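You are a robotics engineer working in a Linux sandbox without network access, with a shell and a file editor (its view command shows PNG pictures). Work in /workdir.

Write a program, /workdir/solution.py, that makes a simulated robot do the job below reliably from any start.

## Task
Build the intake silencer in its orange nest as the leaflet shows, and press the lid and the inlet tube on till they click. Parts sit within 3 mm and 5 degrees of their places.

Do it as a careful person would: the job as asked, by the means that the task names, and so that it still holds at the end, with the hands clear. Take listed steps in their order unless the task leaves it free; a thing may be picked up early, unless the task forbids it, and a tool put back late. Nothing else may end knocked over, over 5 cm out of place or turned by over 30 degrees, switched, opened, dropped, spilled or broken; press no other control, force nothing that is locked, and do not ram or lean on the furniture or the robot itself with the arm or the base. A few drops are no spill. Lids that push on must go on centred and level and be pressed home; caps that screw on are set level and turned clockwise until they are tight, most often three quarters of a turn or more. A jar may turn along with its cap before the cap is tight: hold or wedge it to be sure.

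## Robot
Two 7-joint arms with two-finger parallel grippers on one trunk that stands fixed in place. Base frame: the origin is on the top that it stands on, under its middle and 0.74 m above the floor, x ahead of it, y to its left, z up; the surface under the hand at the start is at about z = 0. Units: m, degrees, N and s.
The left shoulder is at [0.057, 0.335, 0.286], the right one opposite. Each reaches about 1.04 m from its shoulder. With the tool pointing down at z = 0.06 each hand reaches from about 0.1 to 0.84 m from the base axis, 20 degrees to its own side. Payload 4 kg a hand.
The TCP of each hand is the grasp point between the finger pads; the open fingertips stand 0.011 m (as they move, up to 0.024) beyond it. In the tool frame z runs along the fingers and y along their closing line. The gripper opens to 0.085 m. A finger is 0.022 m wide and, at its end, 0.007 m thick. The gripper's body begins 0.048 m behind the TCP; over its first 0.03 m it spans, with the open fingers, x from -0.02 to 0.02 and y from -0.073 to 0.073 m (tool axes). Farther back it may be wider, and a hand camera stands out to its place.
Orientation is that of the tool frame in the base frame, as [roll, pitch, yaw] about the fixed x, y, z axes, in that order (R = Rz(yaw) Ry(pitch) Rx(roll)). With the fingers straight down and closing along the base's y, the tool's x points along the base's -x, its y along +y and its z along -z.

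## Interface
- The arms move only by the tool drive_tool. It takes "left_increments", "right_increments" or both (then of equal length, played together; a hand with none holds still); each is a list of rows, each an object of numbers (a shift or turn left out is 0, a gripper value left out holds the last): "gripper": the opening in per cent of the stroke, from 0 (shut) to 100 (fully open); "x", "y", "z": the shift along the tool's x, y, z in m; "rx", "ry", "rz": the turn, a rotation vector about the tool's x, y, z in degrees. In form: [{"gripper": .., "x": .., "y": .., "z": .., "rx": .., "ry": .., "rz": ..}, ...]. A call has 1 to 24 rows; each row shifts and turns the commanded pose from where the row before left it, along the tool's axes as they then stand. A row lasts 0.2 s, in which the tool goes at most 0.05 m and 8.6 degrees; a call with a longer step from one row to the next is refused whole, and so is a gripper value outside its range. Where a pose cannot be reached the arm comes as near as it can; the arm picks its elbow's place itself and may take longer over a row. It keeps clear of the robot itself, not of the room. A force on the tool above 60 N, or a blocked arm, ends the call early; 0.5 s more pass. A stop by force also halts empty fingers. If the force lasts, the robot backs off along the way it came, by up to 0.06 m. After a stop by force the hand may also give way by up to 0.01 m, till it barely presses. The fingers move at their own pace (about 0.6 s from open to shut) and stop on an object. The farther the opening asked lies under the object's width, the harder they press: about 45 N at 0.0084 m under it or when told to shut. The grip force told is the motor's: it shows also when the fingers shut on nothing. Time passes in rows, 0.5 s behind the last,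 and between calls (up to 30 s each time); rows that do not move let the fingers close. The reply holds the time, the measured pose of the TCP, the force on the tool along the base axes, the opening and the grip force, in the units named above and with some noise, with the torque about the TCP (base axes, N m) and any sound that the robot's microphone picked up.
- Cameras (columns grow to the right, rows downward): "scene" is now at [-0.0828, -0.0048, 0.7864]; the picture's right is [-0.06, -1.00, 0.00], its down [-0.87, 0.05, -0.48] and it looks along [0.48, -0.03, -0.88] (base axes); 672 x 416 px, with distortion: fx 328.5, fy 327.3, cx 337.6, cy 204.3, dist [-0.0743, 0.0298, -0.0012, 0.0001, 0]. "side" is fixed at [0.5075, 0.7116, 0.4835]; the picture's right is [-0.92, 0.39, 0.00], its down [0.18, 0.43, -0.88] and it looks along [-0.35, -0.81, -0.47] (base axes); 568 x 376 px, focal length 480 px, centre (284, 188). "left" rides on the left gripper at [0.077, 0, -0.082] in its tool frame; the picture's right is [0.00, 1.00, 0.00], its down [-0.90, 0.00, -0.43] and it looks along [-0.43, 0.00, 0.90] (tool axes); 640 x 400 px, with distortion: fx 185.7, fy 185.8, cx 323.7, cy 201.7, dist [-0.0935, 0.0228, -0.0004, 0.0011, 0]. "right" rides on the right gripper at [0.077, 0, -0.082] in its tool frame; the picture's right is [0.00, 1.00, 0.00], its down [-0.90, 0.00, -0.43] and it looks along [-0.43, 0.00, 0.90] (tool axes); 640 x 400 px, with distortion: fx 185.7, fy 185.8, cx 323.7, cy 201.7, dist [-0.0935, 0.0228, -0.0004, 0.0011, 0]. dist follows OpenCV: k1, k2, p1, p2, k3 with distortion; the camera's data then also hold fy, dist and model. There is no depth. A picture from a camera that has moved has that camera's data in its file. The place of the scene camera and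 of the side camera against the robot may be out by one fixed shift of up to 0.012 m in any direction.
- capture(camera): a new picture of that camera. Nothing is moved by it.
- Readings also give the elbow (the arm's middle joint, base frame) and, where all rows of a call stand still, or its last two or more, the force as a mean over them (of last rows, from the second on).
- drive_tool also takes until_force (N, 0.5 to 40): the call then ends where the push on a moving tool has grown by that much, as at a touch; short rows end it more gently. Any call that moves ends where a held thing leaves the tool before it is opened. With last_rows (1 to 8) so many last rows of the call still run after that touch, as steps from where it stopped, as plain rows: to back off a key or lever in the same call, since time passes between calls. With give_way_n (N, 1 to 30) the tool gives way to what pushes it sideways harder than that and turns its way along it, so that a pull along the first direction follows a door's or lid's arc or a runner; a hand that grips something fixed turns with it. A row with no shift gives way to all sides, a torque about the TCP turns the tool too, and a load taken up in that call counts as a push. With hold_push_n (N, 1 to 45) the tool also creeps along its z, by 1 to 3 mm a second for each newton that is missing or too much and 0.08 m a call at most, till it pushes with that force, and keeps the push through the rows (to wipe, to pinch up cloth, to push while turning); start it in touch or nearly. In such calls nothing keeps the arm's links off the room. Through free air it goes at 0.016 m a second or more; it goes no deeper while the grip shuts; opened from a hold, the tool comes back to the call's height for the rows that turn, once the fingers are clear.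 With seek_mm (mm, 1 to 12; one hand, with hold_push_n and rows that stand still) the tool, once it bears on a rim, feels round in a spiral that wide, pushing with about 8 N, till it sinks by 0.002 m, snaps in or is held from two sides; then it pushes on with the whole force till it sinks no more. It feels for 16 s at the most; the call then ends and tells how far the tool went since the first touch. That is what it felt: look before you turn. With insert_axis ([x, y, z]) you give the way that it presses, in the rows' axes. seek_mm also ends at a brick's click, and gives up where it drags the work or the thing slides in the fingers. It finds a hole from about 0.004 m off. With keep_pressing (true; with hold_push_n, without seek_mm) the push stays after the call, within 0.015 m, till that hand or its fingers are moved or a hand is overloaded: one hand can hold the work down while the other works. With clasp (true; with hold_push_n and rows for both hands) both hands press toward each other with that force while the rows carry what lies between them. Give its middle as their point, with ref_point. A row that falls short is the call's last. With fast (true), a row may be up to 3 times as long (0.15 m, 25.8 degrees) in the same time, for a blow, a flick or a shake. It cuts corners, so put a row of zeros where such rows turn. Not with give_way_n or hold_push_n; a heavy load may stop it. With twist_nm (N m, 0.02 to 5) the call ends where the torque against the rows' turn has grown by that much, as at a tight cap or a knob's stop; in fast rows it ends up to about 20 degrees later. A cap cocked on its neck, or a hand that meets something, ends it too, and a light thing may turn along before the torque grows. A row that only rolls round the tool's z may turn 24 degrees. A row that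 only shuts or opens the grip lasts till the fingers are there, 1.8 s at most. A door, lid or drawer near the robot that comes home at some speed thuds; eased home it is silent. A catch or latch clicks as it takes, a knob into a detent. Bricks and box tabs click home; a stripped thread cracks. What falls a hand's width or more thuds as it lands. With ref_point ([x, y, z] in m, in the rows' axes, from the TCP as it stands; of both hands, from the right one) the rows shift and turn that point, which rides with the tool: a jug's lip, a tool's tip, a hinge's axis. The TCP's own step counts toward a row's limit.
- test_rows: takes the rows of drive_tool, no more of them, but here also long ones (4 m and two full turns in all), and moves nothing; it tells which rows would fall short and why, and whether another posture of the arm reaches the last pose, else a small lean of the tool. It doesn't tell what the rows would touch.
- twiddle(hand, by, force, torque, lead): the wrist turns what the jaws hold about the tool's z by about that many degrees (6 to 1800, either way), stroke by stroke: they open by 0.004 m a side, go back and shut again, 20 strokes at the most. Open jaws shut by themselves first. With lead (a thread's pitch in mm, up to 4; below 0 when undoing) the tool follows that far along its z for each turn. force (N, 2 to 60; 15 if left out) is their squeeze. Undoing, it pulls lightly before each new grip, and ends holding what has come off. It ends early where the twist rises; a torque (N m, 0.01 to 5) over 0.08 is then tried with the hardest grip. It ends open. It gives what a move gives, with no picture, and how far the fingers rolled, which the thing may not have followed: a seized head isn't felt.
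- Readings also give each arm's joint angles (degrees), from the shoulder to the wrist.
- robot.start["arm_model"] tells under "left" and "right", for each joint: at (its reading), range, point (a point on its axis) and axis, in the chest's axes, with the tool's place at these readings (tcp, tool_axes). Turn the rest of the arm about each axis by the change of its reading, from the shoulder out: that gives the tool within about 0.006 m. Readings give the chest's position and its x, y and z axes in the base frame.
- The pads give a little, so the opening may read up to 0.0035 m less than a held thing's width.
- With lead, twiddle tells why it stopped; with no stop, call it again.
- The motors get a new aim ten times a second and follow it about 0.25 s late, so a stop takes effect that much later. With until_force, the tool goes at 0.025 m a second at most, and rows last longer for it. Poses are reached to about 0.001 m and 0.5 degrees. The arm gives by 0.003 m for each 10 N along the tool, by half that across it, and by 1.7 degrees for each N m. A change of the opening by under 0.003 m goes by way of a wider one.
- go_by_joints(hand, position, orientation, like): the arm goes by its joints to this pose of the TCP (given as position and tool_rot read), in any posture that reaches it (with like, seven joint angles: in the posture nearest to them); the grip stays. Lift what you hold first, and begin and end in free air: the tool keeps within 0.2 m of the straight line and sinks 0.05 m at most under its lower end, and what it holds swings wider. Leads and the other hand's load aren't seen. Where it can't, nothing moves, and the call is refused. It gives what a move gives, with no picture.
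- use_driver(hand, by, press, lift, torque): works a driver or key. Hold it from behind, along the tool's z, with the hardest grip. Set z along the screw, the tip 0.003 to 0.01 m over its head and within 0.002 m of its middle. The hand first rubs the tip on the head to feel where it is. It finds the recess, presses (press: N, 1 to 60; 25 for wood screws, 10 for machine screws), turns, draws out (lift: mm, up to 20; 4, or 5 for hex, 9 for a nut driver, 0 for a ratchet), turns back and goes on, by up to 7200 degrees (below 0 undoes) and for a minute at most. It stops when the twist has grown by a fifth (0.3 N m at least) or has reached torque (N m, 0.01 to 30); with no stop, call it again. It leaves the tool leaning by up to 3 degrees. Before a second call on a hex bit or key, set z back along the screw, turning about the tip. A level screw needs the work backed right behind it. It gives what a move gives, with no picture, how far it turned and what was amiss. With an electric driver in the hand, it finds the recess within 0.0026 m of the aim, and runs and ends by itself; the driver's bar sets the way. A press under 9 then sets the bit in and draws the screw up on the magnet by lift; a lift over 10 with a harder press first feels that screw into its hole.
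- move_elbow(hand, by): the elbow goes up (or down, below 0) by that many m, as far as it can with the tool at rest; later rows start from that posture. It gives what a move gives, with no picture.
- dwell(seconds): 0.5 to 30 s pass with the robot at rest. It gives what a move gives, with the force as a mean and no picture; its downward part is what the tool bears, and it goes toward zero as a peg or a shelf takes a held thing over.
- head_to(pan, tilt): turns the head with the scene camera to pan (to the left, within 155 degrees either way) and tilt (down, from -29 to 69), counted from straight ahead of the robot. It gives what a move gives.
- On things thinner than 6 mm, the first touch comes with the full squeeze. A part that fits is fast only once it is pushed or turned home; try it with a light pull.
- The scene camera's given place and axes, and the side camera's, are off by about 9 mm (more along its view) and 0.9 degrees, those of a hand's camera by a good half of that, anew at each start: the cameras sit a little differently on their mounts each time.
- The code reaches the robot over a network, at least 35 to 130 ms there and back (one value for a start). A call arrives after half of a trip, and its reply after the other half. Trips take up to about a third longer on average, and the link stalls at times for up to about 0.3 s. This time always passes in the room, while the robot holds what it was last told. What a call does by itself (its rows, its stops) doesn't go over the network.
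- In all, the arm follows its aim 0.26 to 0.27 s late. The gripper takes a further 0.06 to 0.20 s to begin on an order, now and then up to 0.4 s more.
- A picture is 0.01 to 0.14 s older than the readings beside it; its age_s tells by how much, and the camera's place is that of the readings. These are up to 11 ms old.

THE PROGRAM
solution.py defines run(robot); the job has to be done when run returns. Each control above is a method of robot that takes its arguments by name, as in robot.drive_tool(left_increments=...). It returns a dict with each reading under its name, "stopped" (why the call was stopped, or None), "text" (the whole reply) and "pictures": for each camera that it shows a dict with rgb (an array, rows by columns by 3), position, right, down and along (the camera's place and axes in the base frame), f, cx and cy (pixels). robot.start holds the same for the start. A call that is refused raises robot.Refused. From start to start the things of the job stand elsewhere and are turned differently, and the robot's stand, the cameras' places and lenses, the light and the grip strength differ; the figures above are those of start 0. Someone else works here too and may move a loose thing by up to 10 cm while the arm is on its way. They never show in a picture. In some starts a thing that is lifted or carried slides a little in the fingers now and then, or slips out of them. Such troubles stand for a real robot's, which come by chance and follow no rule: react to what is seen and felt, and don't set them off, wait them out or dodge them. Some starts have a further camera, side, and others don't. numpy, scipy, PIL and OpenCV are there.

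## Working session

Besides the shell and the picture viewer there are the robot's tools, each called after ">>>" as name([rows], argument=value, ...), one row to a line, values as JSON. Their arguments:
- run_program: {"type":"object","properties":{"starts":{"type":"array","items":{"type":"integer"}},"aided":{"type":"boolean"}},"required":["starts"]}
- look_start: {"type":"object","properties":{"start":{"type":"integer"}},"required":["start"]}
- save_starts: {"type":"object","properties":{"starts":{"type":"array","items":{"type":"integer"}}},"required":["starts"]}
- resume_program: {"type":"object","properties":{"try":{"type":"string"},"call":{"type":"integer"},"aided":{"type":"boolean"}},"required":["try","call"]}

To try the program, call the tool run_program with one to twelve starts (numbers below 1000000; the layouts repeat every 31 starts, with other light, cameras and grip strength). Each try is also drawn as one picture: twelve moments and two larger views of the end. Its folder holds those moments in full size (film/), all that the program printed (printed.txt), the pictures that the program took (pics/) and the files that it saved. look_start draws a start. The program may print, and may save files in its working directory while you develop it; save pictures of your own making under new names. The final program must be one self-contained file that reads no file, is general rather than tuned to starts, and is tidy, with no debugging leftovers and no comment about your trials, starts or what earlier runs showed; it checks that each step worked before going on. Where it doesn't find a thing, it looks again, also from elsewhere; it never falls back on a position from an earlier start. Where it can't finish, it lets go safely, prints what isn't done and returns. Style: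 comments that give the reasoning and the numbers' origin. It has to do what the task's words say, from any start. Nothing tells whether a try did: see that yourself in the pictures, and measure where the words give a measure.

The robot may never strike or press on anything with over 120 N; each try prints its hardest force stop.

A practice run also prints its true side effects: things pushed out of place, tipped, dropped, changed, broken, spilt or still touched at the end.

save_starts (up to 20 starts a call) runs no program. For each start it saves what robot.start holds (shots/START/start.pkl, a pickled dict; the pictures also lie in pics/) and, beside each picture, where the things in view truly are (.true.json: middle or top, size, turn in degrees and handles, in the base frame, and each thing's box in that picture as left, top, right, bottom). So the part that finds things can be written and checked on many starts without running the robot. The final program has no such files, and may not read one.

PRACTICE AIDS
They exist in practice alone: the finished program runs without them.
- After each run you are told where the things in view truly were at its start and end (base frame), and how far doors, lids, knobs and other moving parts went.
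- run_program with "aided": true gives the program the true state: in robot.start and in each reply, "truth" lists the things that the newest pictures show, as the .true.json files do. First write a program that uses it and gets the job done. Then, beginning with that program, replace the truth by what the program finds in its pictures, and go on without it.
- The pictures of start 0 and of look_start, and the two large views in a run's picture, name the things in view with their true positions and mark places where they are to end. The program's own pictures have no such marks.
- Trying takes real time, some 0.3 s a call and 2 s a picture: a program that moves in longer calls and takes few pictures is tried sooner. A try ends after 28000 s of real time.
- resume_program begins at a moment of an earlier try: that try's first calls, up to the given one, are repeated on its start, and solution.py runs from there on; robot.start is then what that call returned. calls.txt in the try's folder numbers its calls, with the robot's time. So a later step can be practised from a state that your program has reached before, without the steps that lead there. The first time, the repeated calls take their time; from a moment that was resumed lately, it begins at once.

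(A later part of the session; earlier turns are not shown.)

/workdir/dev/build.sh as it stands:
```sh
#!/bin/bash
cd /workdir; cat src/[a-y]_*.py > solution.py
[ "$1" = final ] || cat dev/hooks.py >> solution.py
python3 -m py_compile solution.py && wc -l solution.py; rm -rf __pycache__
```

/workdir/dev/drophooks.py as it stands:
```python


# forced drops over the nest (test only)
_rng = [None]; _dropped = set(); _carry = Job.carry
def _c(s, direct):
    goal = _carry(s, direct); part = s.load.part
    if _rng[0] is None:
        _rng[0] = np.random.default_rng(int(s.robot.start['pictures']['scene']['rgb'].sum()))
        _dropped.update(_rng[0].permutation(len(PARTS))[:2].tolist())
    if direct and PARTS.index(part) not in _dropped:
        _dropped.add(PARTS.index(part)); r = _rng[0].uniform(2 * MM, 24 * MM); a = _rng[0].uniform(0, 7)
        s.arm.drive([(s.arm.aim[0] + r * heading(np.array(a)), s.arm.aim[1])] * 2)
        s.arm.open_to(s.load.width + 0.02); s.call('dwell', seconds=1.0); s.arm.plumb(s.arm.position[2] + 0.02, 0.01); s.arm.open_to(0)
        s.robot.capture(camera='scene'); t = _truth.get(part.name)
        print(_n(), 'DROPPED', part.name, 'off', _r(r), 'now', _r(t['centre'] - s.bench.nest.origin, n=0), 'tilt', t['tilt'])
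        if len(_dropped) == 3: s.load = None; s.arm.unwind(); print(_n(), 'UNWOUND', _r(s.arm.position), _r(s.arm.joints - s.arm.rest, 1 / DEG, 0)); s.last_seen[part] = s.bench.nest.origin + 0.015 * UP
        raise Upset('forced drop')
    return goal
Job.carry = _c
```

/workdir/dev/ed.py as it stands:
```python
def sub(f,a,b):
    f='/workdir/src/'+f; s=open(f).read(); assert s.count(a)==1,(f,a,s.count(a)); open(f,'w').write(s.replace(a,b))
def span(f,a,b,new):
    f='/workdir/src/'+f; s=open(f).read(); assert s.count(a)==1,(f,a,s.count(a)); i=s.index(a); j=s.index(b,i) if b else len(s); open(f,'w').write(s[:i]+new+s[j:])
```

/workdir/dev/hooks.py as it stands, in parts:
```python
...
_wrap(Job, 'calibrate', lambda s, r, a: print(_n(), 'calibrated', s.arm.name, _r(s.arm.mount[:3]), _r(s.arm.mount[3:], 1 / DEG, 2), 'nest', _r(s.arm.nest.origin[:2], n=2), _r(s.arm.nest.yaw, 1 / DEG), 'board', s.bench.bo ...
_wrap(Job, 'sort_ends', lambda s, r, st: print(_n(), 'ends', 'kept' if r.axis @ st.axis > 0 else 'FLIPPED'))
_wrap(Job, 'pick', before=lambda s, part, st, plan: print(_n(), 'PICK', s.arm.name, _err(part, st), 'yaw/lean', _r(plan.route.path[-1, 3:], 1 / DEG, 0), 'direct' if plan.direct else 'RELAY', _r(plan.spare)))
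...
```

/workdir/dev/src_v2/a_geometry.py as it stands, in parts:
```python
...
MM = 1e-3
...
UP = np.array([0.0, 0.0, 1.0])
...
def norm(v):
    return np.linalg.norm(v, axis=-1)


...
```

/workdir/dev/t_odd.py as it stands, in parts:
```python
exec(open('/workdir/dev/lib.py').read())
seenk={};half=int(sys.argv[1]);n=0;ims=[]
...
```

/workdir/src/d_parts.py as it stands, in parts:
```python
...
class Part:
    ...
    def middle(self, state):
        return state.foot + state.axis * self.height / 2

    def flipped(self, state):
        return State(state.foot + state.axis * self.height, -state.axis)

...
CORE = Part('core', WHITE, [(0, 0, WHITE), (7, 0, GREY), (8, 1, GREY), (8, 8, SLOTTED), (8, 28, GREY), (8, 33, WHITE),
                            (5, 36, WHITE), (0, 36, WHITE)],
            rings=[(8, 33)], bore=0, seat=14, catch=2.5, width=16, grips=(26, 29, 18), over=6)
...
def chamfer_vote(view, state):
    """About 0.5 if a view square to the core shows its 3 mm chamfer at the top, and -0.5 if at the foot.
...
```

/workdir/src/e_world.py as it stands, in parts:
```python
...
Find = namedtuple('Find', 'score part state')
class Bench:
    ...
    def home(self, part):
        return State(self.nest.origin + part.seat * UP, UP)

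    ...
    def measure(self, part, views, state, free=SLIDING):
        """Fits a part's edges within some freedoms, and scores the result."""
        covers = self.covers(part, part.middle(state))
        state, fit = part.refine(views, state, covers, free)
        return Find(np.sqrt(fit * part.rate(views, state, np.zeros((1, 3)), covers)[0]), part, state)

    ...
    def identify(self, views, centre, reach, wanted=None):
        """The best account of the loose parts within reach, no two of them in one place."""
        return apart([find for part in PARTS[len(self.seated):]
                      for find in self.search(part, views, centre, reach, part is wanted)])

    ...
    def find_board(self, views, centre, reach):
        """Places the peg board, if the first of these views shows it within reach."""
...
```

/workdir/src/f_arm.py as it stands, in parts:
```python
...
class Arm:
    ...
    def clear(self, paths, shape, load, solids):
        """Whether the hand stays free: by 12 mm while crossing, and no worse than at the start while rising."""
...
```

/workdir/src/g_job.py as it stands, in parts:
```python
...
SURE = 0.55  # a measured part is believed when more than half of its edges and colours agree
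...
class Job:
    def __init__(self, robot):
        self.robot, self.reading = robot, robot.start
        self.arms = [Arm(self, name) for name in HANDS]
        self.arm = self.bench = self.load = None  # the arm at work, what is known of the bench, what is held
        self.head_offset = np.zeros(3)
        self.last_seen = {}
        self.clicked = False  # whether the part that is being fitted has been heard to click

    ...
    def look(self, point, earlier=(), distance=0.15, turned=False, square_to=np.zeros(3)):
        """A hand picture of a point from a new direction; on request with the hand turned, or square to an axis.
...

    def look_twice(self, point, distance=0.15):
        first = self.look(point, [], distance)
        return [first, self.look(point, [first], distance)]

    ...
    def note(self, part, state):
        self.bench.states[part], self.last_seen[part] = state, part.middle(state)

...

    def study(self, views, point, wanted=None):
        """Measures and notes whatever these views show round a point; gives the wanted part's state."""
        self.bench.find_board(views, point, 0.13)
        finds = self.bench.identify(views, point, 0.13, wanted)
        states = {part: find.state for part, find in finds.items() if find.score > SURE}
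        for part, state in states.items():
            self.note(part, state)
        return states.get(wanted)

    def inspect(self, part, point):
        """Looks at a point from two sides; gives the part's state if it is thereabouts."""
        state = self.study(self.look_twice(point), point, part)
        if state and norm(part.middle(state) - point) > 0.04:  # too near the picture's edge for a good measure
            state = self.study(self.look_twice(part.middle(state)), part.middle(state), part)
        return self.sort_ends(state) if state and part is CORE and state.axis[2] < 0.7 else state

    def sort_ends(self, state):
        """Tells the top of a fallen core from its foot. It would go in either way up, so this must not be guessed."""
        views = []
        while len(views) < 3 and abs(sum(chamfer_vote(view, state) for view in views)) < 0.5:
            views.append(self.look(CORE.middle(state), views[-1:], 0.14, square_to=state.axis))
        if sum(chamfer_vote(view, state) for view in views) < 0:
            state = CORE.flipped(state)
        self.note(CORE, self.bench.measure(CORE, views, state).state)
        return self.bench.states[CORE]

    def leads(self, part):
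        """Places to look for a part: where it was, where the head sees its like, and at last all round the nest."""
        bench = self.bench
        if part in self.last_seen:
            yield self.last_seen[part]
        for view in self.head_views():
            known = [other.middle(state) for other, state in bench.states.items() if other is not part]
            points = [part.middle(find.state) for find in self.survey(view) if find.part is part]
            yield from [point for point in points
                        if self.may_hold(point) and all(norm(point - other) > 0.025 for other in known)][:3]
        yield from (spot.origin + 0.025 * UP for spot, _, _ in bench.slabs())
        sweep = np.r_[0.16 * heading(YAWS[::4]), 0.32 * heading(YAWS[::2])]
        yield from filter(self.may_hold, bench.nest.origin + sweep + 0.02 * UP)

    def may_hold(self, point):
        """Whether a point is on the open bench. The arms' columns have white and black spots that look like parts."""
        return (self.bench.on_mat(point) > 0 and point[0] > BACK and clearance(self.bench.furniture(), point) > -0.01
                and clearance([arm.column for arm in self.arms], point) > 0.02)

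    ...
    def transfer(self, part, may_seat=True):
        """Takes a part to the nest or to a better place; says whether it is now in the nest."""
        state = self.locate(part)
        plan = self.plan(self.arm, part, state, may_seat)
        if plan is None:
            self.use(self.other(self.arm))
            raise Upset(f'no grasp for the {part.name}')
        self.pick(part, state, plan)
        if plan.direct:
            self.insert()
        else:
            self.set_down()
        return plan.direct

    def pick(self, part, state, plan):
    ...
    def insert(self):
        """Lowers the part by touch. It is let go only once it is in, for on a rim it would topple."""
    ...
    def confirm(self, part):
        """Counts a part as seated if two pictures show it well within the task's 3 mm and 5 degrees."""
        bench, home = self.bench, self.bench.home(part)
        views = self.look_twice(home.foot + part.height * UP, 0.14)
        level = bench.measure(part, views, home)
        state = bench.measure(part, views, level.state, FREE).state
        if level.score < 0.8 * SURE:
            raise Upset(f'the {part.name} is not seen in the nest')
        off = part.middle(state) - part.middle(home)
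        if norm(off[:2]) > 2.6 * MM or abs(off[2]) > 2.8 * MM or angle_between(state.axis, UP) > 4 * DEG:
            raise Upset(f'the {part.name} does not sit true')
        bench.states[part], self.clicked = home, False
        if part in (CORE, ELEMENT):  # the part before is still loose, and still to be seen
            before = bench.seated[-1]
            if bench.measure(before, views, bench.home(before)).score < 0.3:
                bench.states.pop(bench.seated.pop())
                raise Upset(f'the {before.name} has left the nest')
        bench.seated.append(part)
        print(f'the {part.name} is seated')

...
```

```bash
cd /workdir; cat > /tmp/e.py <<'E'
import sys; sys.path.insert(0,'/workdir/dev')
from ed import *
span('g_job.py',"    def study(self, views, point, wanted=None):","    def leads(self, part):",'''    def study(self, views, point, wanted=None):
        """Measures and notes whatever these views show round a point; gives the best find of the wanted part."""
        self.bench.find_board(views, point, 0.13)
        finds = self.bench.identify(views, point, 0.13, wanted)
        for score, part, state in finds.values():
            if score > SURE:
                self.note(part, state)
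        return finds.get(wanted, Find(0.0, wanted, None))

    def inspect(self, part, point):
        """Looks at a point from two sides; gives the part's state if it is thereabouts."""
        views = self.look_twice(point)
        score, _, state = self.study(views, point, part)
        if score > 0.8 * SURE and self.may_hold(part.middle(state)):
            if score < SURE or norm(part.middle(state) - point) > 0.04:  # doubtful, or near the picture's edge
                point = part.middle(state)
                views = self.look_twice(point, views[-1:])
                score, _, state = self.study(views, point, part)
        if score > SURE and abs(state.axis[2]) < 0.7:  # only from the side does the outline show which end is which
            views = [self.look(part.middle(state), distance=0.14, square_to=state.axis)] + views
            score, _, state = self.study(views, point, part)
        if score < SURE or sum(norm(part.middle(state) - old) < 5 * MM for old in self.failed_picks) > 2:
            return None  # where three grasps have failed, it is something else: the nest's label can look like the core
        return self.sort_ends(state, views[:1]) if part is CORE and state.axis[2] < 0.7 else state

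    def sort_ends(self, state, views):
        """Tells the top of a fallen core from its foot. It would go in either way up, so this must not be guessed."""
        while len(views) < 3 and abs(sum(chamfer_vote(view, state) for view in views)) < 0.5:
            views.append(self.look(CORE.middle(state), views[-1:], 0.14, square_to=state.axis))
        if sum(chamfer_vote(view, state) for view in views) < 0:
            state = CORE.flipped(state)
        self.note(CORE, self.bench.measure(CORE, views, state).state)
        return self.bench.states[CORE]

''')
sub('g_job.py',"""    def look_twice(self, point, distance=0.15):
        first = self.look(point, [], distance)
""","""    def look_twice(self, point, earlier=(), distance=0.15):
        first = self.look(point, earlier, distance)
""")
sub('g_job.py',"self.look_twice(home.foot + part.height * UP, 0.14)","self.look_twice(home.foot + part.height * UP, distance=0.14)")
sub('g_job.py',"""        self.pick(part, state, plan)
""","""        self.failed_picks.append(part.middle(state))  # struck off again once the part is in the fingers
        self.pick(part, state, plan)
        self.failed_picks.clear()
""")
sub('g_job.py',"""        self.last_seen = {}
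""","""        self.last_seen, self.failed_picks = {}, []
""")
E
python3 /tmp/e.py; sed -i "s/_wrap(Job, 'sort_ends', lambda s, r, st:/_wrap(Job, 'sort_ends', lambda s, r, st, v:/" dev/hooks.py
for s in 54 5 6 10 15 19 21; do echo == $s; grep -E 'UNWOUND|ends|DROPPED|trouble|confirm free|END|PICK' runs/016_start$s/printed.txt | grep -v 'forced drop' | cut -c1-170; done | head -170
```

```text
== 54
#58 ends kept
#66 PICK left bowl at [328.0, 218.0, 12.0] tilt 0 err [-0.2, 0.2, -0.7] t0 yaw/lean [180.0, 0.0] direct 20.0
#78 DROPPED bowl off 23.8 now [14.0, -17.0, 31.0] tilt 0
#80 UNWOUND [360.9, 380.6, 365.1] [-4.0, -1.0, -3.0, -4.0, -0.0, 4.0, 1.0]
#88 PICK left bowl at [334.0, 33.0, 29.0] tilt 0 err [-0.3, 0.3, -1.6] t0 yaw/lean [75.0, 0.0] direct 20.0
#104 confirm free bowl at [319.0, 51.0, 22.0] tilt 0 err [0.3, 0.6, -1.4] t0 off home [-0.6, 0.1, -0.7] s0.77
#114 ends kept
#115 PICK left core at [397.0, -101.0, 8.0] tilt 90 err [-0.0, 0.2, 0.0] t90 yaw/lean [31.0, 0.0] RELAY 20.0
#134 ends kept
#135 PICK left core at [210.0, -139.0, 8.0] tilt 90 err [0.1, 0.6, 0.0] t90 yaw/lean [45.0, 45.0] direct 20.0
trouble: stopped in row 1 (left hand): the held thing left the tool
#159 ends FLIPPED
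#160 PICK left core at [274.0, -81.0, 8.0] tilt 86 err [-0.2, 0.3, 0.2] t90 yaw/lean [69.0, -30.0] RELAY 20.0
#180 ends kept
#181 PICK left core at [210.0, -139.0, 8.0] tilt 90 err [0.1, 0.3, 0.0] t90 yaw/lean [181.0, 45.0] direct 20.0
#198 confirm free core at [320.0, 51.0, 34.0] tilt 0 err [-0.8, -0.5, 1.9] t0 off home [0.3, 0.1, 1.9] s0.83
#206 PICK left element at [185.0, 11.0, 15.0] tilt 0 err [0.2, 0.1, -0.8] t0 yaw/lean [60.0, 0.0] direct 20.0
#223 confirm free element at [319.0, 50.0, 29.0] tilt 1 err [-0.9, 0.2, -0.9] t0 off home [-0.8, -0.3, -0.1] s0.63
#233 PICK right lid at [163.0, 227.0, 18.0] tilt 0 err [0.5, 0.2, -0.8] t0 yaw/lean [-135.0, 0.0] direct 20.0
#245 DROPPED lid off 7.2 now [17.0, -6.0, 48.0] tilt 40
#254 PICK right lid at [338.0, 44.0, 48.0] tilt 40 err [0.5, -0.1, -0.3] t40 yaw/lean [-21.0, 30.0] direct 20.0
#271 confirm free lid at [320.0, 50.0, 46.0] tilt 1 err [1.3, -0.4, -1.0] t0 off home [-0.6, -0.5, -0.2] s0.76
#279 PICK right tube at [425.0, 51.0, 23.0] tilt 0 err [0.6, -0.1, 0.0] t0 yaw/lean [-75.0, 0.0] direct 20.0
#291 DROPPED tube off 9.1 now [90.0, -111.0, 8.0] tilt 92
#310 PICK right tube at [412.0, -62.0, 8.0] tilt 90 err [1.4, -0.5, 0.0] t92 yaw/lean [-44.0, 45.0] direct 20.0
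#327 confirm free tube at [321.0, 50.0, 78.0] tilt 0 err [1.1, -0.2, -0.1] t0 off home [0.2, -0.3, -0.1] s0.86
END calls 329 pictures 76 cpu 184 sim [655.2]
== 5
#42 PICK left bowl at [219.0, 357.0, 12.0] tilt 0 err [0.4, 0.9, -0.7] t0 yaw/lean [-30.0, 30.0] direct 20.0
#65 confirm free bowl at [320.0, 100.0, 21.0] tilt 1 err [0.2, -0.5, -1.5] t0 off home [-0.4, 0.5, -0.8] s0.81
#73 PICK left core at [459.0, -144.0, 18.0] tilt 0 err [0.8, -0.0, 0.0] t0 yaw/lean [-225.0, 0.0] direct 20.0
#89 confirm free core at [321.0, 99.0, 32.0] tilt 0 err [0.9, -0.6, -0.2] t0 off home [0.3, -0.5, -0.2] s0.87
#97 PICK left element at [329.0, 260.0, 15.0] tilt 0 err [0.3, -0.3, -0.8] t0 yaw/lean [120.0, 0.0] direct 20.0
#109 DROPPED element off 21.6 now [-88.0, -6.0, 16.0] tilt 180
#111 UNWOUND [359.8, 380.4, 364.9] [-3.0, -1.0, -4.0, -4.0, 0.0, 4.0, 0.0]
#126 PICK left element at [234.0, 94.0, 15.0] tilt 0 err [0.8, 0.2, -0.8] t180 yaw/lean [165.0, 0.0] direct 20.0
#143 confirm free element at [321.0, 100.0, 29.0] tilt 2 err [0.8, 0.6, -0.5] t180 off home [0.2, -0.4, 0.2] s0.70
#151 PICK left lid at [193.0, -42.0, 18.0] tilt 0 err [0.3, -0.6, -0.8] t0 yaw/lean [135.0, 0.0] direct 20.0
trouble: stopped in row 11 (left hand): the held thing left the tool
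#172 PICK left lid at [195.0, -37.0, 18.0] tilt 0 err [0.2, -0.3, -0.8] t0 yaw/lean [150.0, 0.0] direct 20.0
#184 DROPPED lid off 17.9 now [-17.0, -10.0, 48.0] tilt 39
#193 PICK left lid at [305.0, 90.0, 47.0] tilt 39 err [0.6, 0.2, -0.6] t39 yaw/lean [31.0, -30.0] direct 20.0
#210 confirm free lid at [320.0, 99.0, 46.0] tilt 0 err [0.2, 0.2, -1.0] t0 off home [-0.4, -0.8, -0.3] s0.75
#218 PICK left tube at [228.0, 41.0, 23.0] tilt 0 err [0.6, 0.3, 0.0] t0 yaw/lean [75.0, 0.0] direct 20.0
#230 DROPPED tube off 10.2 now [-25.0, 164.0, 8.0] tilt 92
#249 PICK left tube at [296.0, 264.0, 8.0] tilt 90 err [0.2, 0.4, 0.0] t92 yaw/lean [104.0, -10.0] RELAY 20.0
#269 PICK right tube at [318.0, 260.0, 8.0] tilt 90 err [-1.3, -0.5, 0.0] t92 yaw/lean [-149.0, 20.0] RELAY 20.0
#286 PICK right tube at [318.0, 261.0, 8.0] tilt 90 err [-1.8, 0.1, 1.0] t92 yaw/lean [-119.0, 45.0] direct 20.0
#303 confirm free tube at [320.0, 100.0, 78.0] tilt 0 err [0.0, 0.0, -0.0] t0 off home [0.6, 0.5, -0.0] s0.73
END calls 305 pictures 67 cpu 137 sim [574.2]
== 6
#44 PICK right bowl at [190.0, 174.0, 12.0] tilt 0 err [-0.2, 0.9, -0.7] t0 yaw/lean [-75.0, 0.0] direct 20.0
#56 DROPPED bowl off 7.4 now [-0.0, -1.0, 23.0] tilt 0
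#58 UNWOUND [358.2, -379.9, 365.1] [-10.0, -0.0, -10.0, -4.0, -0.0, 4.0, 0.0]
#66 PICK right bowl at [270.0, 50.0, 22.0] tilt 0 err [0.2, 0.9, -0.8] t0 yaw/lean [-75.0, 0.0] direct 20.0
#82 confirm free bowl at [270.0, 50.0, 22.0] tilt 0 err [0.3, 0.8, -1.1] t0 off home [0.3, -0.7, -0.4] s0.79
#90 PICK right core at [144.0, 19.0, 18.0] tilt 0 err [0.3, 1.0, 0.0] t0 yaw/lean [-135.0, 0.0] direct 20.0
#106 confirm free core at [270.0, 51.0, 32.0] tilt 1 err [-0.3, 0.9, 0.4] t0 off home [-0.3, 0.4, 0.4] s0.89
#114 PICK right element at [251.0, 302.0, 15.0] tilt 0 err [-0.3, 1.2, -0.8] t0 yaw/lean [-105.0, 20.0] direct 20.0
#126 DROPPED element off 7.0 now [-0.0, -0.0, 30.0] tilt 0
#135 PICK right element at [270.0, 50.0, 29.0] tilt 0 err [0.3, 0.1, -0.8] t0 yaw/lean [-45.0, 0.0] direct 20.0
#152 confirm free element at [270.0, 50.0, 30.0] tilt 2 err [0.2, 0.2, -0.4] t0 off home [0.2, -0.3, 0.3] s0.69
#160 PICK right lid at [378.0, 149.0, 18.0] tilt 0 err [-0.1, 0.3, -0.8] t0 yaw/lean [-60.0, 0.0] direct 20.0
#179 confirm free lid at [271.0, 51.0, 47.0] tilt 1 err [-0.1, 1.0, -0.4] t0 off home [0.8, 0.5, 0.3] s0.73
#188 PICK right tube at [128.0, -51.0, 23.0] tilt 0 err [0.5, -0.8, 0.0] t0 yaw/lean [-180.0, -10.0] direct 20.0
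#200 DROPPED tube off 7.3 now [132.0, 45.0, 8.0] tilt 92
#219 PICK right tube at [402.0, 96.0, 8.0] tilt 90 err [0.4, 0.6, 0.0] t92 yaw/lean [-160.0, 0.0] RELAY 20.0
#248 PICK right tube at [268.0, 210.0, 8.0] tilt 90 err [0.4, 0.8, 0.0] t92 yaw/lean [-149.0, 0.0] RELAY 20.0
#267 PICK left tube at [268.0, 212.0, 8.0] tilt 90 err [-1.1, 0.8, 0.0] t92 yaw/lean [-152.0, -45.0] direct 20.0
#284 confirm free tube at [269.0, 50.0, 78.0] tilt 0 err [-0.3, -0.3, -0.1] t0 off home [-0.6, -0.4, -0.1] s0.85
END calls 286 pictures 63 cpu 120 sim [543.6]
== 10
#46 PICK right bowl at [420.0, -7.0, 12.0] tilt 0 err [0.0, -0.2, -0.7] t0 yaw/lean [135.0, 0.0] direct 20.0
#58 DROPPED bowl off 14.4 now [-1.0, 0.0, 23.0] tilt 0
#60 UNWOUND [359.5, -381.2, 365.4] [-2.0, -0.0, -3.0, -4.0, -0.0, 5.0, 0.0]
#68 PICK right bowl at [320.0, -100.0, 22.0] tilt 0 err [0.8, -0.2, -0.8] t0 yaw/lean [-105.0, 0.0] direct 20.0
#84 confirm free bowl at [321.0, -100.0, 22.0] tilt 1 err [0.9, -0.1, -0.8] t0 off home [0.6, 0.1, -0.1] s0.83
#94 PICK left core at [162.0, -139.0, 18.0] tilt 0 err [0.1, 0.5, 0.0] t0 yaw/lean [60.0, 0.0] direct 20.0
#106 DROPPED core off 8.4 now [-3.0, 7.0, 37.0] tilt 0
#115 PICK left core at [318.0, -92.0, 37.0] tilt 0 err [0.7, 0.1, 0.2] t0 yaw/lean [135.0, 0.0] direct 20.0
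trouble: stopped in row 12 (left hand): the held thing left the tool
#130 PICK left core at [322.0, -108.0, 31.0] tilt 41 err [-0.0, 0.5, 0.7] t41 yaw/lean [101.0, 0.0] direct 20.0
trouble: the core stopped short of its seat
#179 PICK left core at [320.0, 61.0, 18.0] tilt 0 err [-0.3, 0.8, 0.0] t0 yaw/lean [135.0, 0.0] direct 20.0
#195 confirm free core at [321.0, -100.0, 34.0] tilt 1 err [0.9, -0.4, 1.6] t0 off home [1.0, -0.9, 1.6] s0.82
#203 PICK left element at [204.0, -33.0, 15.0] tilt 0 err [-0.3, 1.3, -0.8] t0 yaw/lean [90.0, 0.0] direct 20.0
#215 DROPPED element off 6.5 now [-2.0, -3.0, 41.0] tilt 23
#224 PICK left element at [318.0, -102.0, 41.0] tilt 21 err [0.0, 0.0, -0.2] t23 yaw/lean [38.0, -20.0] direct 20.0
#241 confirm free element at [320.0, -100.0, 31.0] tilt 1 err [-0.4, 0.9, 1.0] t0 off home [-0.3, -0.6, 1.8] s0.65
#249 PICK left lid at [287.0, -233.0, 18.0] tilt 0 err [0.0, 0.6, -0.8] t0 yaw/lean [90.0, 10.0] direct 20.0
#268 confirm free lid at [320.0, -100.0, 47.0] tilt 1 err [-0.3, 0.9, -0.2] t0 off home [-0.3, -0.6, 0.5] s0.75
#276 PICK left tube at [409.0, -177.0, 23.0] tilt 0 err [0.1, 1.0, 0.0] t0 yaw/lean [135.0, 0.0] direct 20.0
#292 confirm free tube at [320.0, -100.0, 78.0] tilt 0 err [-0.2, 0.4, 0.3] t0 off home [-0.1, -0.1, 0.3] s0.88
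END calls 294 pictures 60 cpu 132 sim [551.6]
== 15
#43 PICK left bowl at [368.0, 307.0, 12.0] tilt 0 err [-0.1, -0.3, -0.7] t0 yaw/lean [120.0, 0.0] direct 20.0
#59 confirm free bowl at [269.0, 100.0, 22.0] tilt 1 err [-0.6, 0.5, -0.7] t0 off home [-0.3, -0.8, 0.0] s0.80
#67 PICK left core at [410.0, 114.0, 18.0] tilt 0 err [-0.5, 0.1, 0.0] t0 yaw/lean [135.0, 0.0] direct 20.0
#83 confirm free core at [270.0, 100.0, 32.0] tilt 1 err [-0.4, -0.2, 0.1] t0 off home [-0.1, -0.6, 0.1] s0.84
#91 PICK left element at [273.0, 250.0, 15.0] tilt 0 err [-0.3, 0.2, -0.8] t0 yaw/lean [165.0, -10.0] direct 20.0
#103 DROPPED element off 13.7 now [-90.0, -8.0, 16.0] tilt 180
#105 UNWOUND [359.0, 380.4, 364.8] [-11.0, -0.0, -11.0, -4.0, -0.0, 4.0, 0.0]
#120 PICK left element at [179.0, 92.0, 15.0] tilt 0 err [-1.2, 0.2, -0.8] t180 yaw/lean [-15.0, 0.0] direct 20.0
#137 confirm free element at [270.0, 102.0, 29.0] tilt 3 err [-0.1, 0.7, -0.8] t180 off home [0.2, 1.4, -0.1] s0.72
#145 PICK left lid at [191.0, -123.0, 18.0] tilt 0 err [-0.2, 0.4, -0.8] t0 yaw/lean [45.0, 0.0] direct 20.0
#157 DROPPED lid off 7.7 now [0.0, 1.0, 48.0] tilt 0
#166 PICK left lid at [269.0, 102.0, 46.0] tilt 0 err [-0.6, 0.6, -1.8] t0 yaw/lean [150.0, 0.0] direct 20.0
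#183 confirm free lid at [269.0, 100.0, 47.0] tilt 0 err [0.3, -0.5, -0.5] t0 off home [-0.4, -0.8, 0.3] s0.76
#193 PICK right tube at [108.0, 157.0, 23.0] tilt 0 err [0.1, 0.9, 0.0] t0 yaw/lean [-30.0, 0.0] direct 20.0
#206 DROPPED tube off 3.8 now [-37.0, 119.0, 8.0] tilt 92
#225 PICK right tube at [233.0, 220.0, 8.0] tilt 90 err [0.4, 0.8, 0.0] t92 yaw/lean [-74.0, 0.0] RELAY 20.0
#243 PICK right tube at [189.0, 239.0, 8.0] tilt 90 err [1.1, 0.8, 0.0] t92 yaw/lean [347.0, 45.0] direct 20.0
trouble: stopped in row 9 (right hand): the held thing left the tool
#259 PICK right tube at [191.0, 238.0, 8.0] tilt 90 err [0.4, 0.1, 0.0] t92 yaw/lean [-12.0, 45.0] direct 20.0
trouble: stopped in row 17 (right hand): the held thing left the tool
#280 PICK right tube at [279.0, 186.0, 8.0] tilt 90 err [0.1, 0.6, 0.0] t92 yaw/lean [-18.0, 0.0] RELAY 20.0
#308 PICK right tube at [175.0, 266.0, 8.0] tilt 90 err [-0.1, -0.3, 0.0] t92 yaw/lean [-29.0, 45.0] direct 20.0
#326 confirm free tube at [271.0, 101.0, 79.0] tilt 1 err [-0.1, 1.0, 0.5] t0 off home [0.6, 0.7, 0.5] s0.91
END calls 328 pictures 73 cpu 142 sim [596.2]
== 19
#42 PICK left bowl at [381.0, 315.0, 12.0] tilt 0 err [0.1, -0.7, -0.7] t0 yaw/lean [120.0, 0.0] direct 20.0
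#58 confirm free bowl at [320.0, 50.0, 21.0] tilt 1 err [0.2, -0.2, -1.8] t0 off home [-0.0, -0.2, -1.1] s0.76
#66 PICK left core at [202.0, -32.0, 17.0] tilt 1 err [0.2, 0.3, -1.2] t0 yaw/lean [150.0, 0.0] direct 20.0
trouble: stopped in row 8 (left hand): the held thing left the tool
#81 PICK left core at [204.0, -33.0, 18.0] tilt 0 err [0.2, -0.3, 0.0] t0 yaw/lean [90.0, 0.0] direct 20.0
#93 DROPPED core off 9.1 now [2.0, -8.0, 30.0] tilt 40
#95 UNWOUND [360.3, 378.1, 365.0] [-13.0, 0.0, -12.0, -4.0, -0.0, 4.0, 0.0]
#103 PICK left core at [322.0, 42.0, 30.0] tilt 41 err [0.3, -0.3, 0.2] t40 yaw/lean [105.0, 0.0] direct 20.0
trouble: stopped in row 10 (left hand): the held thing left the tool
#120 PICK left core at [328.0, 53.0, 29.0] tilt 43 err [-0.1, 0.1, -0.6] t41 yaw/lean [203.0, 30.0] RELAY 7.0
trouble: stopped in row 9 (left hand): the held thing left the tool
#135 PICK left core at [321.0, 50.0, 32.0] tilt 0 err [-0.3, -0.8, 0.0] t0 yaw/lean [-180.0, 0.0] direct 20.0
#151 confirm free core at [319.0, 51.0, 32.0] tilt 1 err [0.5, -0.3, -0.3] t0 off home [-0.8, 0.7, -0.3] s0.72
#161 PICK right element at [231.0, 186.0, 15.0] tilt 0 err [-0.3, -1.4, -0.8] t0 yaw/lean [-60.0, 0.0] direct 20.0
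#173 DROPPED element off 13.6 now [68.0, 55.0, 21.0] tilt 163
#188 PICK right element at [388.0, 103.0, 21.0] tilt 17 err [0.0, -1.4, -0.5] t163 yaw/lean [-176.0, 0.0] direct 20.0
#205 confirm free element at [321.0, 49.0, 30.0] tilt 2 err [0.6, -0.6, 0.2] t180 off home [0.7, 0.2, 0.9] s0.69
#219 PICK right lid at [411.0, 188.0, 17.0] tilt 0 err [0.1, -1.4, -2.1] t0 yaw/lean [-60.0, 0.0] direct 20.0
#236 confirm free lid at [319.0, 49.0, 47.0] tilt 1 err [0.4, -1.0, -0.5] t0 off home [-0.5, -0.2, 0.3] s0.70
#244 PICK right tube at [486.0, -159.0, 23.0] tilt 0 err [-0.1, -1.3, 0.0] t0 yaw/lean [150.0, 0.0] direct 20.0
trouble: stopped in row 21 (right hand): the held thing left the tool
#264 PICK right tube at [362.0, -20.0, 15.0] tilt 110 err [1.3, -1.5, 1.1] t110 yaw/lean [-50.0, 65.0] direct 20.0
#277 DROPPED tube off 4.7 now [85.0, -75.0, 8.0] tilt 92
#296 PICK right tube at [405.0, -27.0, 8.0] tilt 90 err [-0.3, -1.0, 0.0] t92 yaw/lean [-126.0, 0.0] RELAY 20.0
#315 PICK left tube at [434.0, -15.0, 8.0] tilt 90 err [-0.1, -0.5, 0.0] t92 yaw/lean [226.0, 45.0] direct 20.0
#333 confirm free tube at [320.0, 50.0, 77.0] tilt 0 err [-0.2, 0.6, -0.8] t0 off home [-0.4, -0.4, -0.8] s0.84
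END calls 335 pictures 76 cpu 259 sim [715.8]
== 21
#42 PICK left bowl at [241.0, 29.0, 12.0] tilt 0 err [0.5, -0.4, -0.7] t0 yaw/lean [90.0, 0.0] direct 20.0
#58 confirm free bowl at [321.0, -49.0, 21.0] tilt 1 err [0.8, -0.4, -1.5] t0 off home [0.4, 0.8, -0.8] s0.75
#66 PICK left core at [256.0, -122.0, 18.0] tilt 0 err [0.5, -0.2, 0.0] t0 yaw/lean [60.0, 0.0] direct 20.0
#78 DROPPED core off 5.6 now [5.0, -6.0, 30.0] tilt 41
#80 UNWOUND [360.5, 379.6, 365.1] [-7.0, -0.0, -7.0, -4.0, -0.0, 4.0, 0.0]
#88 PICK left core at [326.0, -56.0, 31.0] tilt 41 err [0.9, 0.0, 0.6] t41 yaw/lean [129.0, 0.0] direct 20.0
trouble: stopped in row 8 (left hand): the held thing left the tool
#112 ends FLIPPED
#113 PICK left core at [320.0, -54.0, 33.0] tilt 120 err [0.5, 1.1, 1.0] t59 yaw/lean [-96.0, -30.0] RELAY 7.0
#132 ends kept
#133 PICK left core at [225.0, -215.0, 8.0] tilt 90 err [0.2, -0.1, 0.0] t90 yaw/lean [196.0, 0.0] RELAY 20.0
#153 ends kept
#154 PICK left core at [226.0, -214.0, 8.0] tilt 90 err [0.3, -0.2, 0.0] t90 yaw/lean [91.0, 55.0] direct 20.0
#171 confirm free core at [322.0, -50.0, 33.0] tilt 1 err [1.1, -0.4, 0.9] t0 off home [1.6, -0.2, 0.9] s0.80
#179 PICK left element at [286.0, 174.0, 15.0] tilt 0 err [0.3, 0.6, -0.8] t0 yaw/lean [120.0, 0.0] direct 20.0
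#191 DROPPED element off 4.5 now [-0.0, 1.0, 30.0] tilt 0
#200 PICK left element at [321.0, -49.0, 29.0] tilt 0 err [0.6, -0.5, -0.8] t0 yaw/lean [60.0, 0.0] direct 20.0
#217 confirm free element at [320.0, -50.0, 30.0] tilt 2 err [0.4, -0.3, 0.0] t0 off home [-0.0, -0.1, 0.8] s0.66
#233 PICK right lid at [170.0, 44.0, 18.0] tilt 0 err [0.5, -1.0, -0.8] t0 yaw/lean [-45.0, 0.0] direct 20.0
#250 confirm free lid at [320.0, -51.0, 47.0] tilt 1 err [-0.1, -0.3, -0.1] t0 off home [0.1, -0.6, 0.7] s0.75
#258 PICK right tube at [304.0, -415.0, 23.0] tilt 0 err [-0.3, -0.9, 0.0] t0 yaw/lean [105.0, -10.0] direct 20.0
```

```bash
cd /workdir; dev/build.sh; cat dev/drophooks.py >> solution.py
```

```text
1803 solution.py
```

>>> run_program(starts=[33,27,62,65,69,70,73,76], aided=true)

```text
start 33: the program ran to its end; ended at 503 s after 243 calls; force stops 0; side effects: none; picture: runs/017_start33/film.png
truly, at the start (base frame, m): silencer bowl middle [0.832, 0.107, 0.013], turned -77.0 degrees; slotted core middle [0.661, 0.003, 0.018], turned -25.0 degrees; pleated element middle [0.577, -0.072, 0.016], turned -74.0 degrees; silencer lid middle [0.718, -0.008, 0.019], turned 90.0 degrees; inlet tube middle [0.334, 0.092, 0.023], turned -149.0 degrees; leaflet middle [0.597, -0.274, 0.133], turned -177.0 degrees; white peg board middle [0.36, -0.02, 0.009], turned -180.0 degrees
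truly, at the end (base frame, m): silencer bowl middle [0.55, 0.029, 0.023], turned -74.0 degrees; slotted core middle [0.55, 0.029, 0.032], turned -55.0 degrees; pleated element middle [0.551, 0.029, 0.03], turned -115.0 degrees; silencer lid middle [0.55, 0.029, 0.047], turned 101.0 degrees; inlet tube middle [0.55, 0.029, 0.078], turned -149.0 degrees; leaflet middle [0.597, -0.274, 0.133], turned -177.0 degrees; white peg board middle [0.36, -0.02, 0.009], turned -180.0 degrees
rce', 4) [549.7, 29.5, 99.2] excess 0.2 F [-0.3, -0.8, 0.9] gap 12.8 touch heard: snap
#241 confirm flat tube at [550.0, 29.0, 78.0] tilt 0 err [-0.5, -0.2, 0.0] t0 off home [-0.1, -0.7, 0.0] s0.88
#241 confirm free tube at [550.0, 29.0, 78.0] tilt 0 err [-0.4, -0.3, -0.0] t0 off home [-0.1, -0.8, -0.0] s0.89
the tube is seated
the silencer is built
END calls 243 pictures 57 cpu 175 sim [503.0]
                                                                                                                                                                                                                                                                                                                                                                                                                                                                                                                                                                                                                                                                                                                                                                                                                                                                                                                                                                                                                                                                                                                                                                                                                                                                                                                                                                                                                                                                                                                                                                          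                                                                                                                                                                                                                                                                                                                                                                                                                                                                                                                                                                                                          .

start 27: the program ran to its end; ended at 718 s after 366 calls; force stops 0; side effects: none; picture: runs/017_start27/film.png
truly, at the start (base frame, m): silencer bowl middle [0.319, 0.378, 0.013], turned -129.0 degrees; slotted core middle [0.386, -0.06, 0.018], turned 177.0 degrees; pleated element middle [0.238, 0.145, 0.016], turned -162.0 degrees; silencer lid middle [0.45, 0.077, 0.019], turned 31.0 degrees; inlet tube middle [0.458, -0.082, 0.023], turned -16.0 degrees; leaflet middle [0.611, 0.09, 0.133], turned -90.0 degrees; white peg board middle [0.37, -0.14, 0.009], turned -90.0 degrees
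truly, at the end (base frame, m): silencer bowl middle [0.32, 0.05, 0.023], turned -140.0 degrees; slotted core middle [0.321, 0.049, 0.032], turned 176.0 degrees; pleated element middle [0.32, 0.05, 0.03], turned -174.0 degrees; silencer lid middle [0.31, 0.173, 0.019], turned -3.0 degrees; inlet tube middle [0.458, -0.082, 0.023], turned -16.0 degrees; white peg board middle [0.37, -0.14, 0.009], turned -90.0 degrees
0] tilt 180 err [0.4, 1.1, -0.8] t180 s0.68
#354 PICK left lid at [326.0, 211.0, 18.0] tilt 180 err [0.4, 1.1, -0.8] t180 yaw/lean [75.0, -10.0] RELAY 20.0
#356 hover s0.72 [0.3, 0.7, -0.0]
   #362 t709.7 ('until_force', 3) [324.2, 223.9, 38.1] excess 7.4 F [0.9, 0.3, -0.4] gap 55.7 touch
stopped: Stuck('the lid would not go in')
not done: lid, tube
END calls 366 pictures 77 cpu 184 sim [717.8]
                                                                                                                                                                                                                                                                                                                                                                                                                                                                                                                                                                                                                                                                                                                                                                                                                                                                                                                                                                                                                                                                                                                                                                                                                                                                                                                                                                                                                                                                                                                                                                                                                                          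                                                                                                                                                                                                                                                                                                                                                                                                                                                                                                                                          .

start 62: the program ran to its end; ended at 633 s after 299 calls; force stops 0; side effects: none; picture: runs/017_start62/film.png
truly, at the start (base frame, m): silencer bowl middle [0.364, -0.022, 0.013], turned -117.0 degrees; slotted core middle [0.294, 0.129, 0.018], turned -9.0 degrees; pleated element middle [0.306, 0.197, 0.016], turned 39.0 degrees; silencer lid middle [0.238, -0.16, 0.019], turned 31.0 degrees; inlet tube middle [0.137, -0.178, 0.023], turned 178.0 degrees; leaflet middle [0.547, 0.138, 0.133], turned -86.0 degrees; white peg board middle [0.32, -0.14, 0.009], turned -90.0 degrees
truly, at the end (base frame, m): silencer bowl middle [0.27, 0.05, 0.023], turned -108.0 degrees; slotted core middle [0.27, 0.049, 0.032], turned -1.0 degrees; pleated element middle [0.27, 0.05, 0.03], turned 106.0 degrees; silencer lid middle [0.27, 0.05, 0.047], turned 31.0 degrees; inlet tube middle [0.27, 0.05, 0.078], turned -120.0 degrees; leaflet middle [0.547, 0.138, 0.133], turned -86.0 degrees; white peg board middle [0.32, -0.14, 0.009], turned -90.0 degrees
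il_force', 4) [269.3, 49.6, 98.8] excess 0.4 F [0.6, -0.2, 0.5] gap 13.1 touch heard: snap
#297 confirm flat tube at [269.0, 50.0, 78.0] tilt 0 err [-0.8, 0.0, 0.0] t0 off home [-0.4, 0.0, 0.0] s0.89
#297 confirm free tube at [269.0, 50.0, 78.0] tilt 0 err [-0.8, 0.1, -0.1] t0 off home [-0.4, 0.0, -0.1] s0.89
the tube is seated
the silencer is built
END calls 299 pictures 66 cpu 274 sim [632.7]
                                                                                                                                                                                                                                                                                                                                                                                                                                                                                                                                                                                                                                                                                                                                                                                                                                                                                                                                                                                                                                                                                                                                                                                                                                                                                                                                                                                                                                                                                                                                                                                                                                                                                                                                                                                                                                                                                                                                                                                                                                                                                  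                                                                                                  .

start 65: the program ran to its end; ended at 794 s after 329 calls; force stops 0; side effects: none; picture: runs/017_start65/film.png
truly, at the start (base frame, m): silencer bowl middle [0.351, 0.165, 0.013], turned -41.0 degrees; slotted core middle [0.184, 0.043, 0.018], turned 81.0 degrees; pleated element middle [0.094, 0.053, 0.016], turned 62.0 degrees; silencer lid middle [0.247, 0.144, 0.019], turned -93.0 degrees; inlet tube middle [0.22, -0.105, 0.023], turned 142.0 degrees; leaflet middle [0.525, -0.105, 0.133], turned -92.0 degrees; white peg board middle [0.32, -0.19, 0.009], turned -90.0 degrees; blue elements bin middle [0.58, 0.62, 0.045], turned -88.0 degrees
truly, at the end (base frame, m): silencer bowl middle [0.271, 0.0, 0.023], turned -27.0 degrees; slotted core middle [0.271, 0.001, 0.032], turned 67.0 degrees; pleated element middle [0.271, 0.001, 0.03], turned 74.0 degrees; silencer lid middle [0.271, 0.0, 0.047], turned 102.0 degrees; inlet tube middle [0.271, 0.0, 0.078], turned -118.0 degrees; white peg board middle [0.32, -0.19, 0.009], turned -90.0 degrees; leaflet middle [0.525, -0.105, 0.133], turned -92.0 degrees
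 0.7 F [-0.9, 0.2, 1.9] gap 12.8  it sank and bears again, or is held from two sides heard: snap
#327 confirm flat tube at [271.0, 0.0, 78.0] tilt 0 err [0.2, 0.5, 0.0] t0 off home [0.8, 0.4, 0.0] s0.82
#327 confirm free tube at [271.0, 0.0, 78.0] tilt 1 err [0.1, 0.5, -0.3] t0 off home [0.7, 0.4, -0.3] s0.81
the tube is seated
the silencer is built
END calls 329 pictures 74 cpu 367 sim [794.3]
                                                                                                                                                                                                                                                                                                                                                                                                                                                                                                                                                                                                                                                                                                                                                                                                                                                                                                                                                                                                                                                                                                                                                                                                                                                                                                                                                                                                                                                                                                                                                                                                                                                                                                                                                                                                                                                                                                                                                                                                                                                                                  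                                                                                                  .

start 69: the program ran to its end; ended at 640 s after 300 calls; force stops 0; side effects: none; picture: runs/017_start69/film.png
truly, at the start (base frame, m): silencer bowl middle [0.589, -0.083, 0.013], turned -18.0 degrees; slotted core middle [0.728, -0.038, 0.018], turned -12.0 degrees; pleated element middle [0.807, -0.011, 0.016], turned 106.0 degrees; silencer lid middle [0.746, -0.108, 0.019], turned 151.0 degrees; inlet tube middle [0.602, 0.094, 0.023], turned -56.0 degrees; white peg board middle [0.46, -0.02, 0.009], turned 180.0 degrees; leaflet middle [0.762, -0.275, 0.133], turned 175.0 degrees
truly, at the end (base frame, m): silencer bowl middle [0.65, 0.03, 0.023], turned -14.0 degrees; slotted core middle [0.65, 0.03, 0.032], turned -40.0 degrees; pleated element middle [0.65, 0.03, 0.03], turned 161.0 degrees; silencer lid middle [0.65, 0.03, 0.047], turned 137.0 degrees; inlet tube middle [0.65, 0.03, 0.078], turned 119.0 degrees; white peg board middle [0.46, -0.02, 0.009], turned 180.0 degrees
_force', 4) [655.0, 47.9, 95.2] excess 1.3 F [-0.5, -0.3, 1.1] gap 13.3 touch heard: snap
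#298 confirm flat tube at [650.0, 30.0, 78.0] tilt 0 err [-0.2, -0.4, 0.0] t0 off home [-0.1, 0.5, 0.0] s0.76
#298 confirm free tube at [650.0, 30.0, 78.0] tilt 1 err [-0.1, -0.3, -0.0] t0 off home [0.0, 0.5, -0.0] s0.79
the tube is seated
the silencer is built
END calls 300 pictures 70 cpu 202 sim [639.9]
                                                                                                                                                                                                                                                                                                                                                                                                                                                                                                                                                                                                                                                                                                                                                                                                                                                                                                                                                                                                                                                                                                                                                                                                                                                                                                                                                                                                                                                                                                                                                                                                                                                                                                                                                                                                                                                                                                                                                                                                                                                                                                                                                                            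        .

start 70: the program ran to its end; ended at 850 s after 381 calls; force stops 0; side effects: none; picture: runs/017_start70/film.png
truly, at the start (base frame, m): silencer bowl middle [0.117, 0.048, 0.013], turned 118.0 degrees; slotted core middle [0.246, -0.089, 0.028], turned -35.0 degrees; pleated element middle [0.045, 0.139, 0.016], turned 21.0 degrees; silencer lid middle [0.226, 0.102, 0.019], turned 0.0 degrees; inlet tube middle [0.319, -0.074, 0.023], turned 116.0 degrees; leaflet middle [0.494, -0.124, 0.133], turned -94.0 degrees; white peg board middle [0.27, -0.24, 0.009], turned -90.0 degrees; blue elements bin middle [0.53, 0.57, 0.045], turned -88.0 degrees
truly, at the end (base frame, m): silencer bowl middle [0.22, -0.05, 0.023], turned 81.0 degrees; slotted core middle [0.22, -0.05, 0.032], turned -20.0 degrees; pleated element middle [0.22, -0.05, 0.03], turned 13.0 degrees; silencer lid middle [0.22, -0.05, 0.047], turned 15.0 degrees; inlet tube middle [0.22, -0.05, 0.078], turned 169.0 degrees; white peg board middle [0.27, -0.24, 0.009], turned -90.0 degrees; leaflet middle [0.494, -0.124, 0.133], turned -94.0 degrees; blue elements bin middle [0.53, 0.57, 0.045], turned -88.0 degrees
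force', 4) [225.5, -31.2, 95.5] excess 1.7 F [-0.3, -0.4, 1.0] gap 12.9 touch heard: snap
#379 confirm flat tube at [220.0, -50.0, 78.0] tilt 0 err [-0.0, -0.2, 0.0] t0 off home [-0.2, 0.4, 0.0] s0.90
#379 confirm free tube at [220.0, -50.0, 79.0] tilt 0 err [-0.1, 0.1, 0.8] t0 off home [-0.2, 0.6, 0.8] s0.90
the tube is seated
the silencer is built
END calls 381 pictures 85 cpu 386 sim [850.0]
                                                                                                                                                                                                                                                                                                                                                                                                                                                                                                                                                                                                                                                                                                                                                                                                                                                                                                                                                                                                                                                                                                                                                                                                                                                                                                                                                                                                                                                                                                                                                                                                                                                                                                                                                                                                                                                                                                                                                                                                                                                                                  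                                                                                                  .

start 73: the program ran to its end; ended at 1174 s after 399 calls; force stops 0; side effects: none; picture: runs/017_start73/film.png
truly, at the start (base frame, m): silencer bowl middle [0.147, 0.047, 0.013], turned 59.0 degrees; slotted core middle [0.28, -0.001, 0.028], turned -104.0 degrees; pleated element middle [0.299, 0.17, 0.016], turned 86.0 degrees; silencer lid middle [0.187, -0.222, 0.019], turned -135.0 degrees; inlet tube middle [0.24, -0.065, 0.023], turned 110.0 degrees; leaflet middle [0.527, -0.061, 0.133], turned -75.0 degrees; white peg board middle [0.32, -0.14, 0.009], turned -90.0 degrees
truly, at the end (base frame, m): silencer bowl middle [0.27, 0.05, 0.023], turned 64.0 degrees; slotted core middle [0.27, 0.051, 0.032], turned -59.0 degrees; pleated element middle [0.269, 0.05, 0.03], turned 138.0 degrees; silencer lid middle [0.27, 0.05, 0.047], turned -135.0 degrees; inlet tube middle [0.27, 0.05, 0.078], turned 139.0 degrees; leaflet middle [0.527, -0.061, 0.133], turned -75.0 degrees; white peg board middle [0.32, -0.14, 0.009], turned -90.0 degrees
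il_force', 4) [269.0, 50.7, 99.2] excess 1.2 F [-0.3, 0.3, -1.1] gap 13.4 touch heard: snap
#397 confirm flat tube at [270.0, 51.0, 78.0] tilt 0 err [-0.2, 0.9, 0.0] t0 off home [-0.3, 0.5, 0.0] s0.84
#397 confirm free tube at [270.0, 50.0, 79.0] tilt 1 err [-0.1, 0.5, 0.8] t0 off home [-0.2, 0.1, 0.8] s0.87
the tube is seated
the silencer is built
END calls 399 pictures 95 cpu 961 sim [1173.8]
                                                                                                                                                                                                                                                                                                                                                                                                                                                                                                                                                                                                                                                                                                                                                                                                                                                                                                                                                                                                                                                                                                                                                                                                                                                                                                                                                                                                                                                                                                                                                                                                                                                                                                                                                                                                                                                                                                                                                                                                                                                                                  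                                                                                                  .

start 76: the program ran to its end; ended at 468 s after 224 calls; force stops 0; side effects: none; picture: runs/017_start76/film.png
truly, at the start (base frame, m): silencer bowl middle [0.191, -0.119, 0.013], turned 27.0 degrees; slotted core middle [0.276, -0.01, 0.028], turned -135.0 degrees; pleated element middle [0.28, 0.149, 0.016], turned -67.0 degrees; silencer lid middle [0.183, -0.231, 0.019], turned -157.0 degrees; inlet tube middle [0.284, -0.174, 0.023], turned -45.0 degrees; leaflet middle [0.583, -0.072, 0.133], turned -83.0 degrees; white peg board middle [0.37, -0.19, 0.009], turned -90.0 degrees
truly, at the end (base frame, m): silencer bowl middle [0.32, -0.001, 0.023], turned 24.0 degrees; slotted core middle [0.321, -0.002, 0.03], turned -118.0 degrees; pleated element middle [0.32, -0.001, 0.03], turned -61.0 degrees; silencer lid middle [0.32, -0.001, 0.047], turned -165.0 degrees; inlet tube middle [0.32, -0.001, 0.078], turned -30.0 degrees; white peg board middle [0.37, -0.19, 0.009], turned -90.0 degrees
_force', 4) [320.3, -0.5, 99.3] excess 0.4 F [0.5, -0.3, 0.7] gap 13.2 touch heard: snap
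#222 confirm flat tube at [320.0, -1.0, 78.0] tilt 0 err [-0.0, -0.0, 0.0] t0 off home [0.2, -0.5, 0.0] s0.87
#222 confirm free tube at [320.0, -1.0, 78.0] tilt 0 err [-0.1, -0.0, -0.3] t0 off home [0.1, -0.5, -0.3] s0.85
the tube is seated
the silencer is built
END calls 224 pictures 51 cpu 159 sim [468.0]
                                                                                                                                                                                                                                                                                                                                                                                                                                                                                                                                                                                                                                                                                                                                                                                                                                                                                                                                                                                                                                                                                                                                                                                                                                                                                                                                                                                                                                                                                                                                                                                                                                                                                                                                                                                                                                                                                                                                                                                                                                                                                                                                                                           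         .
```

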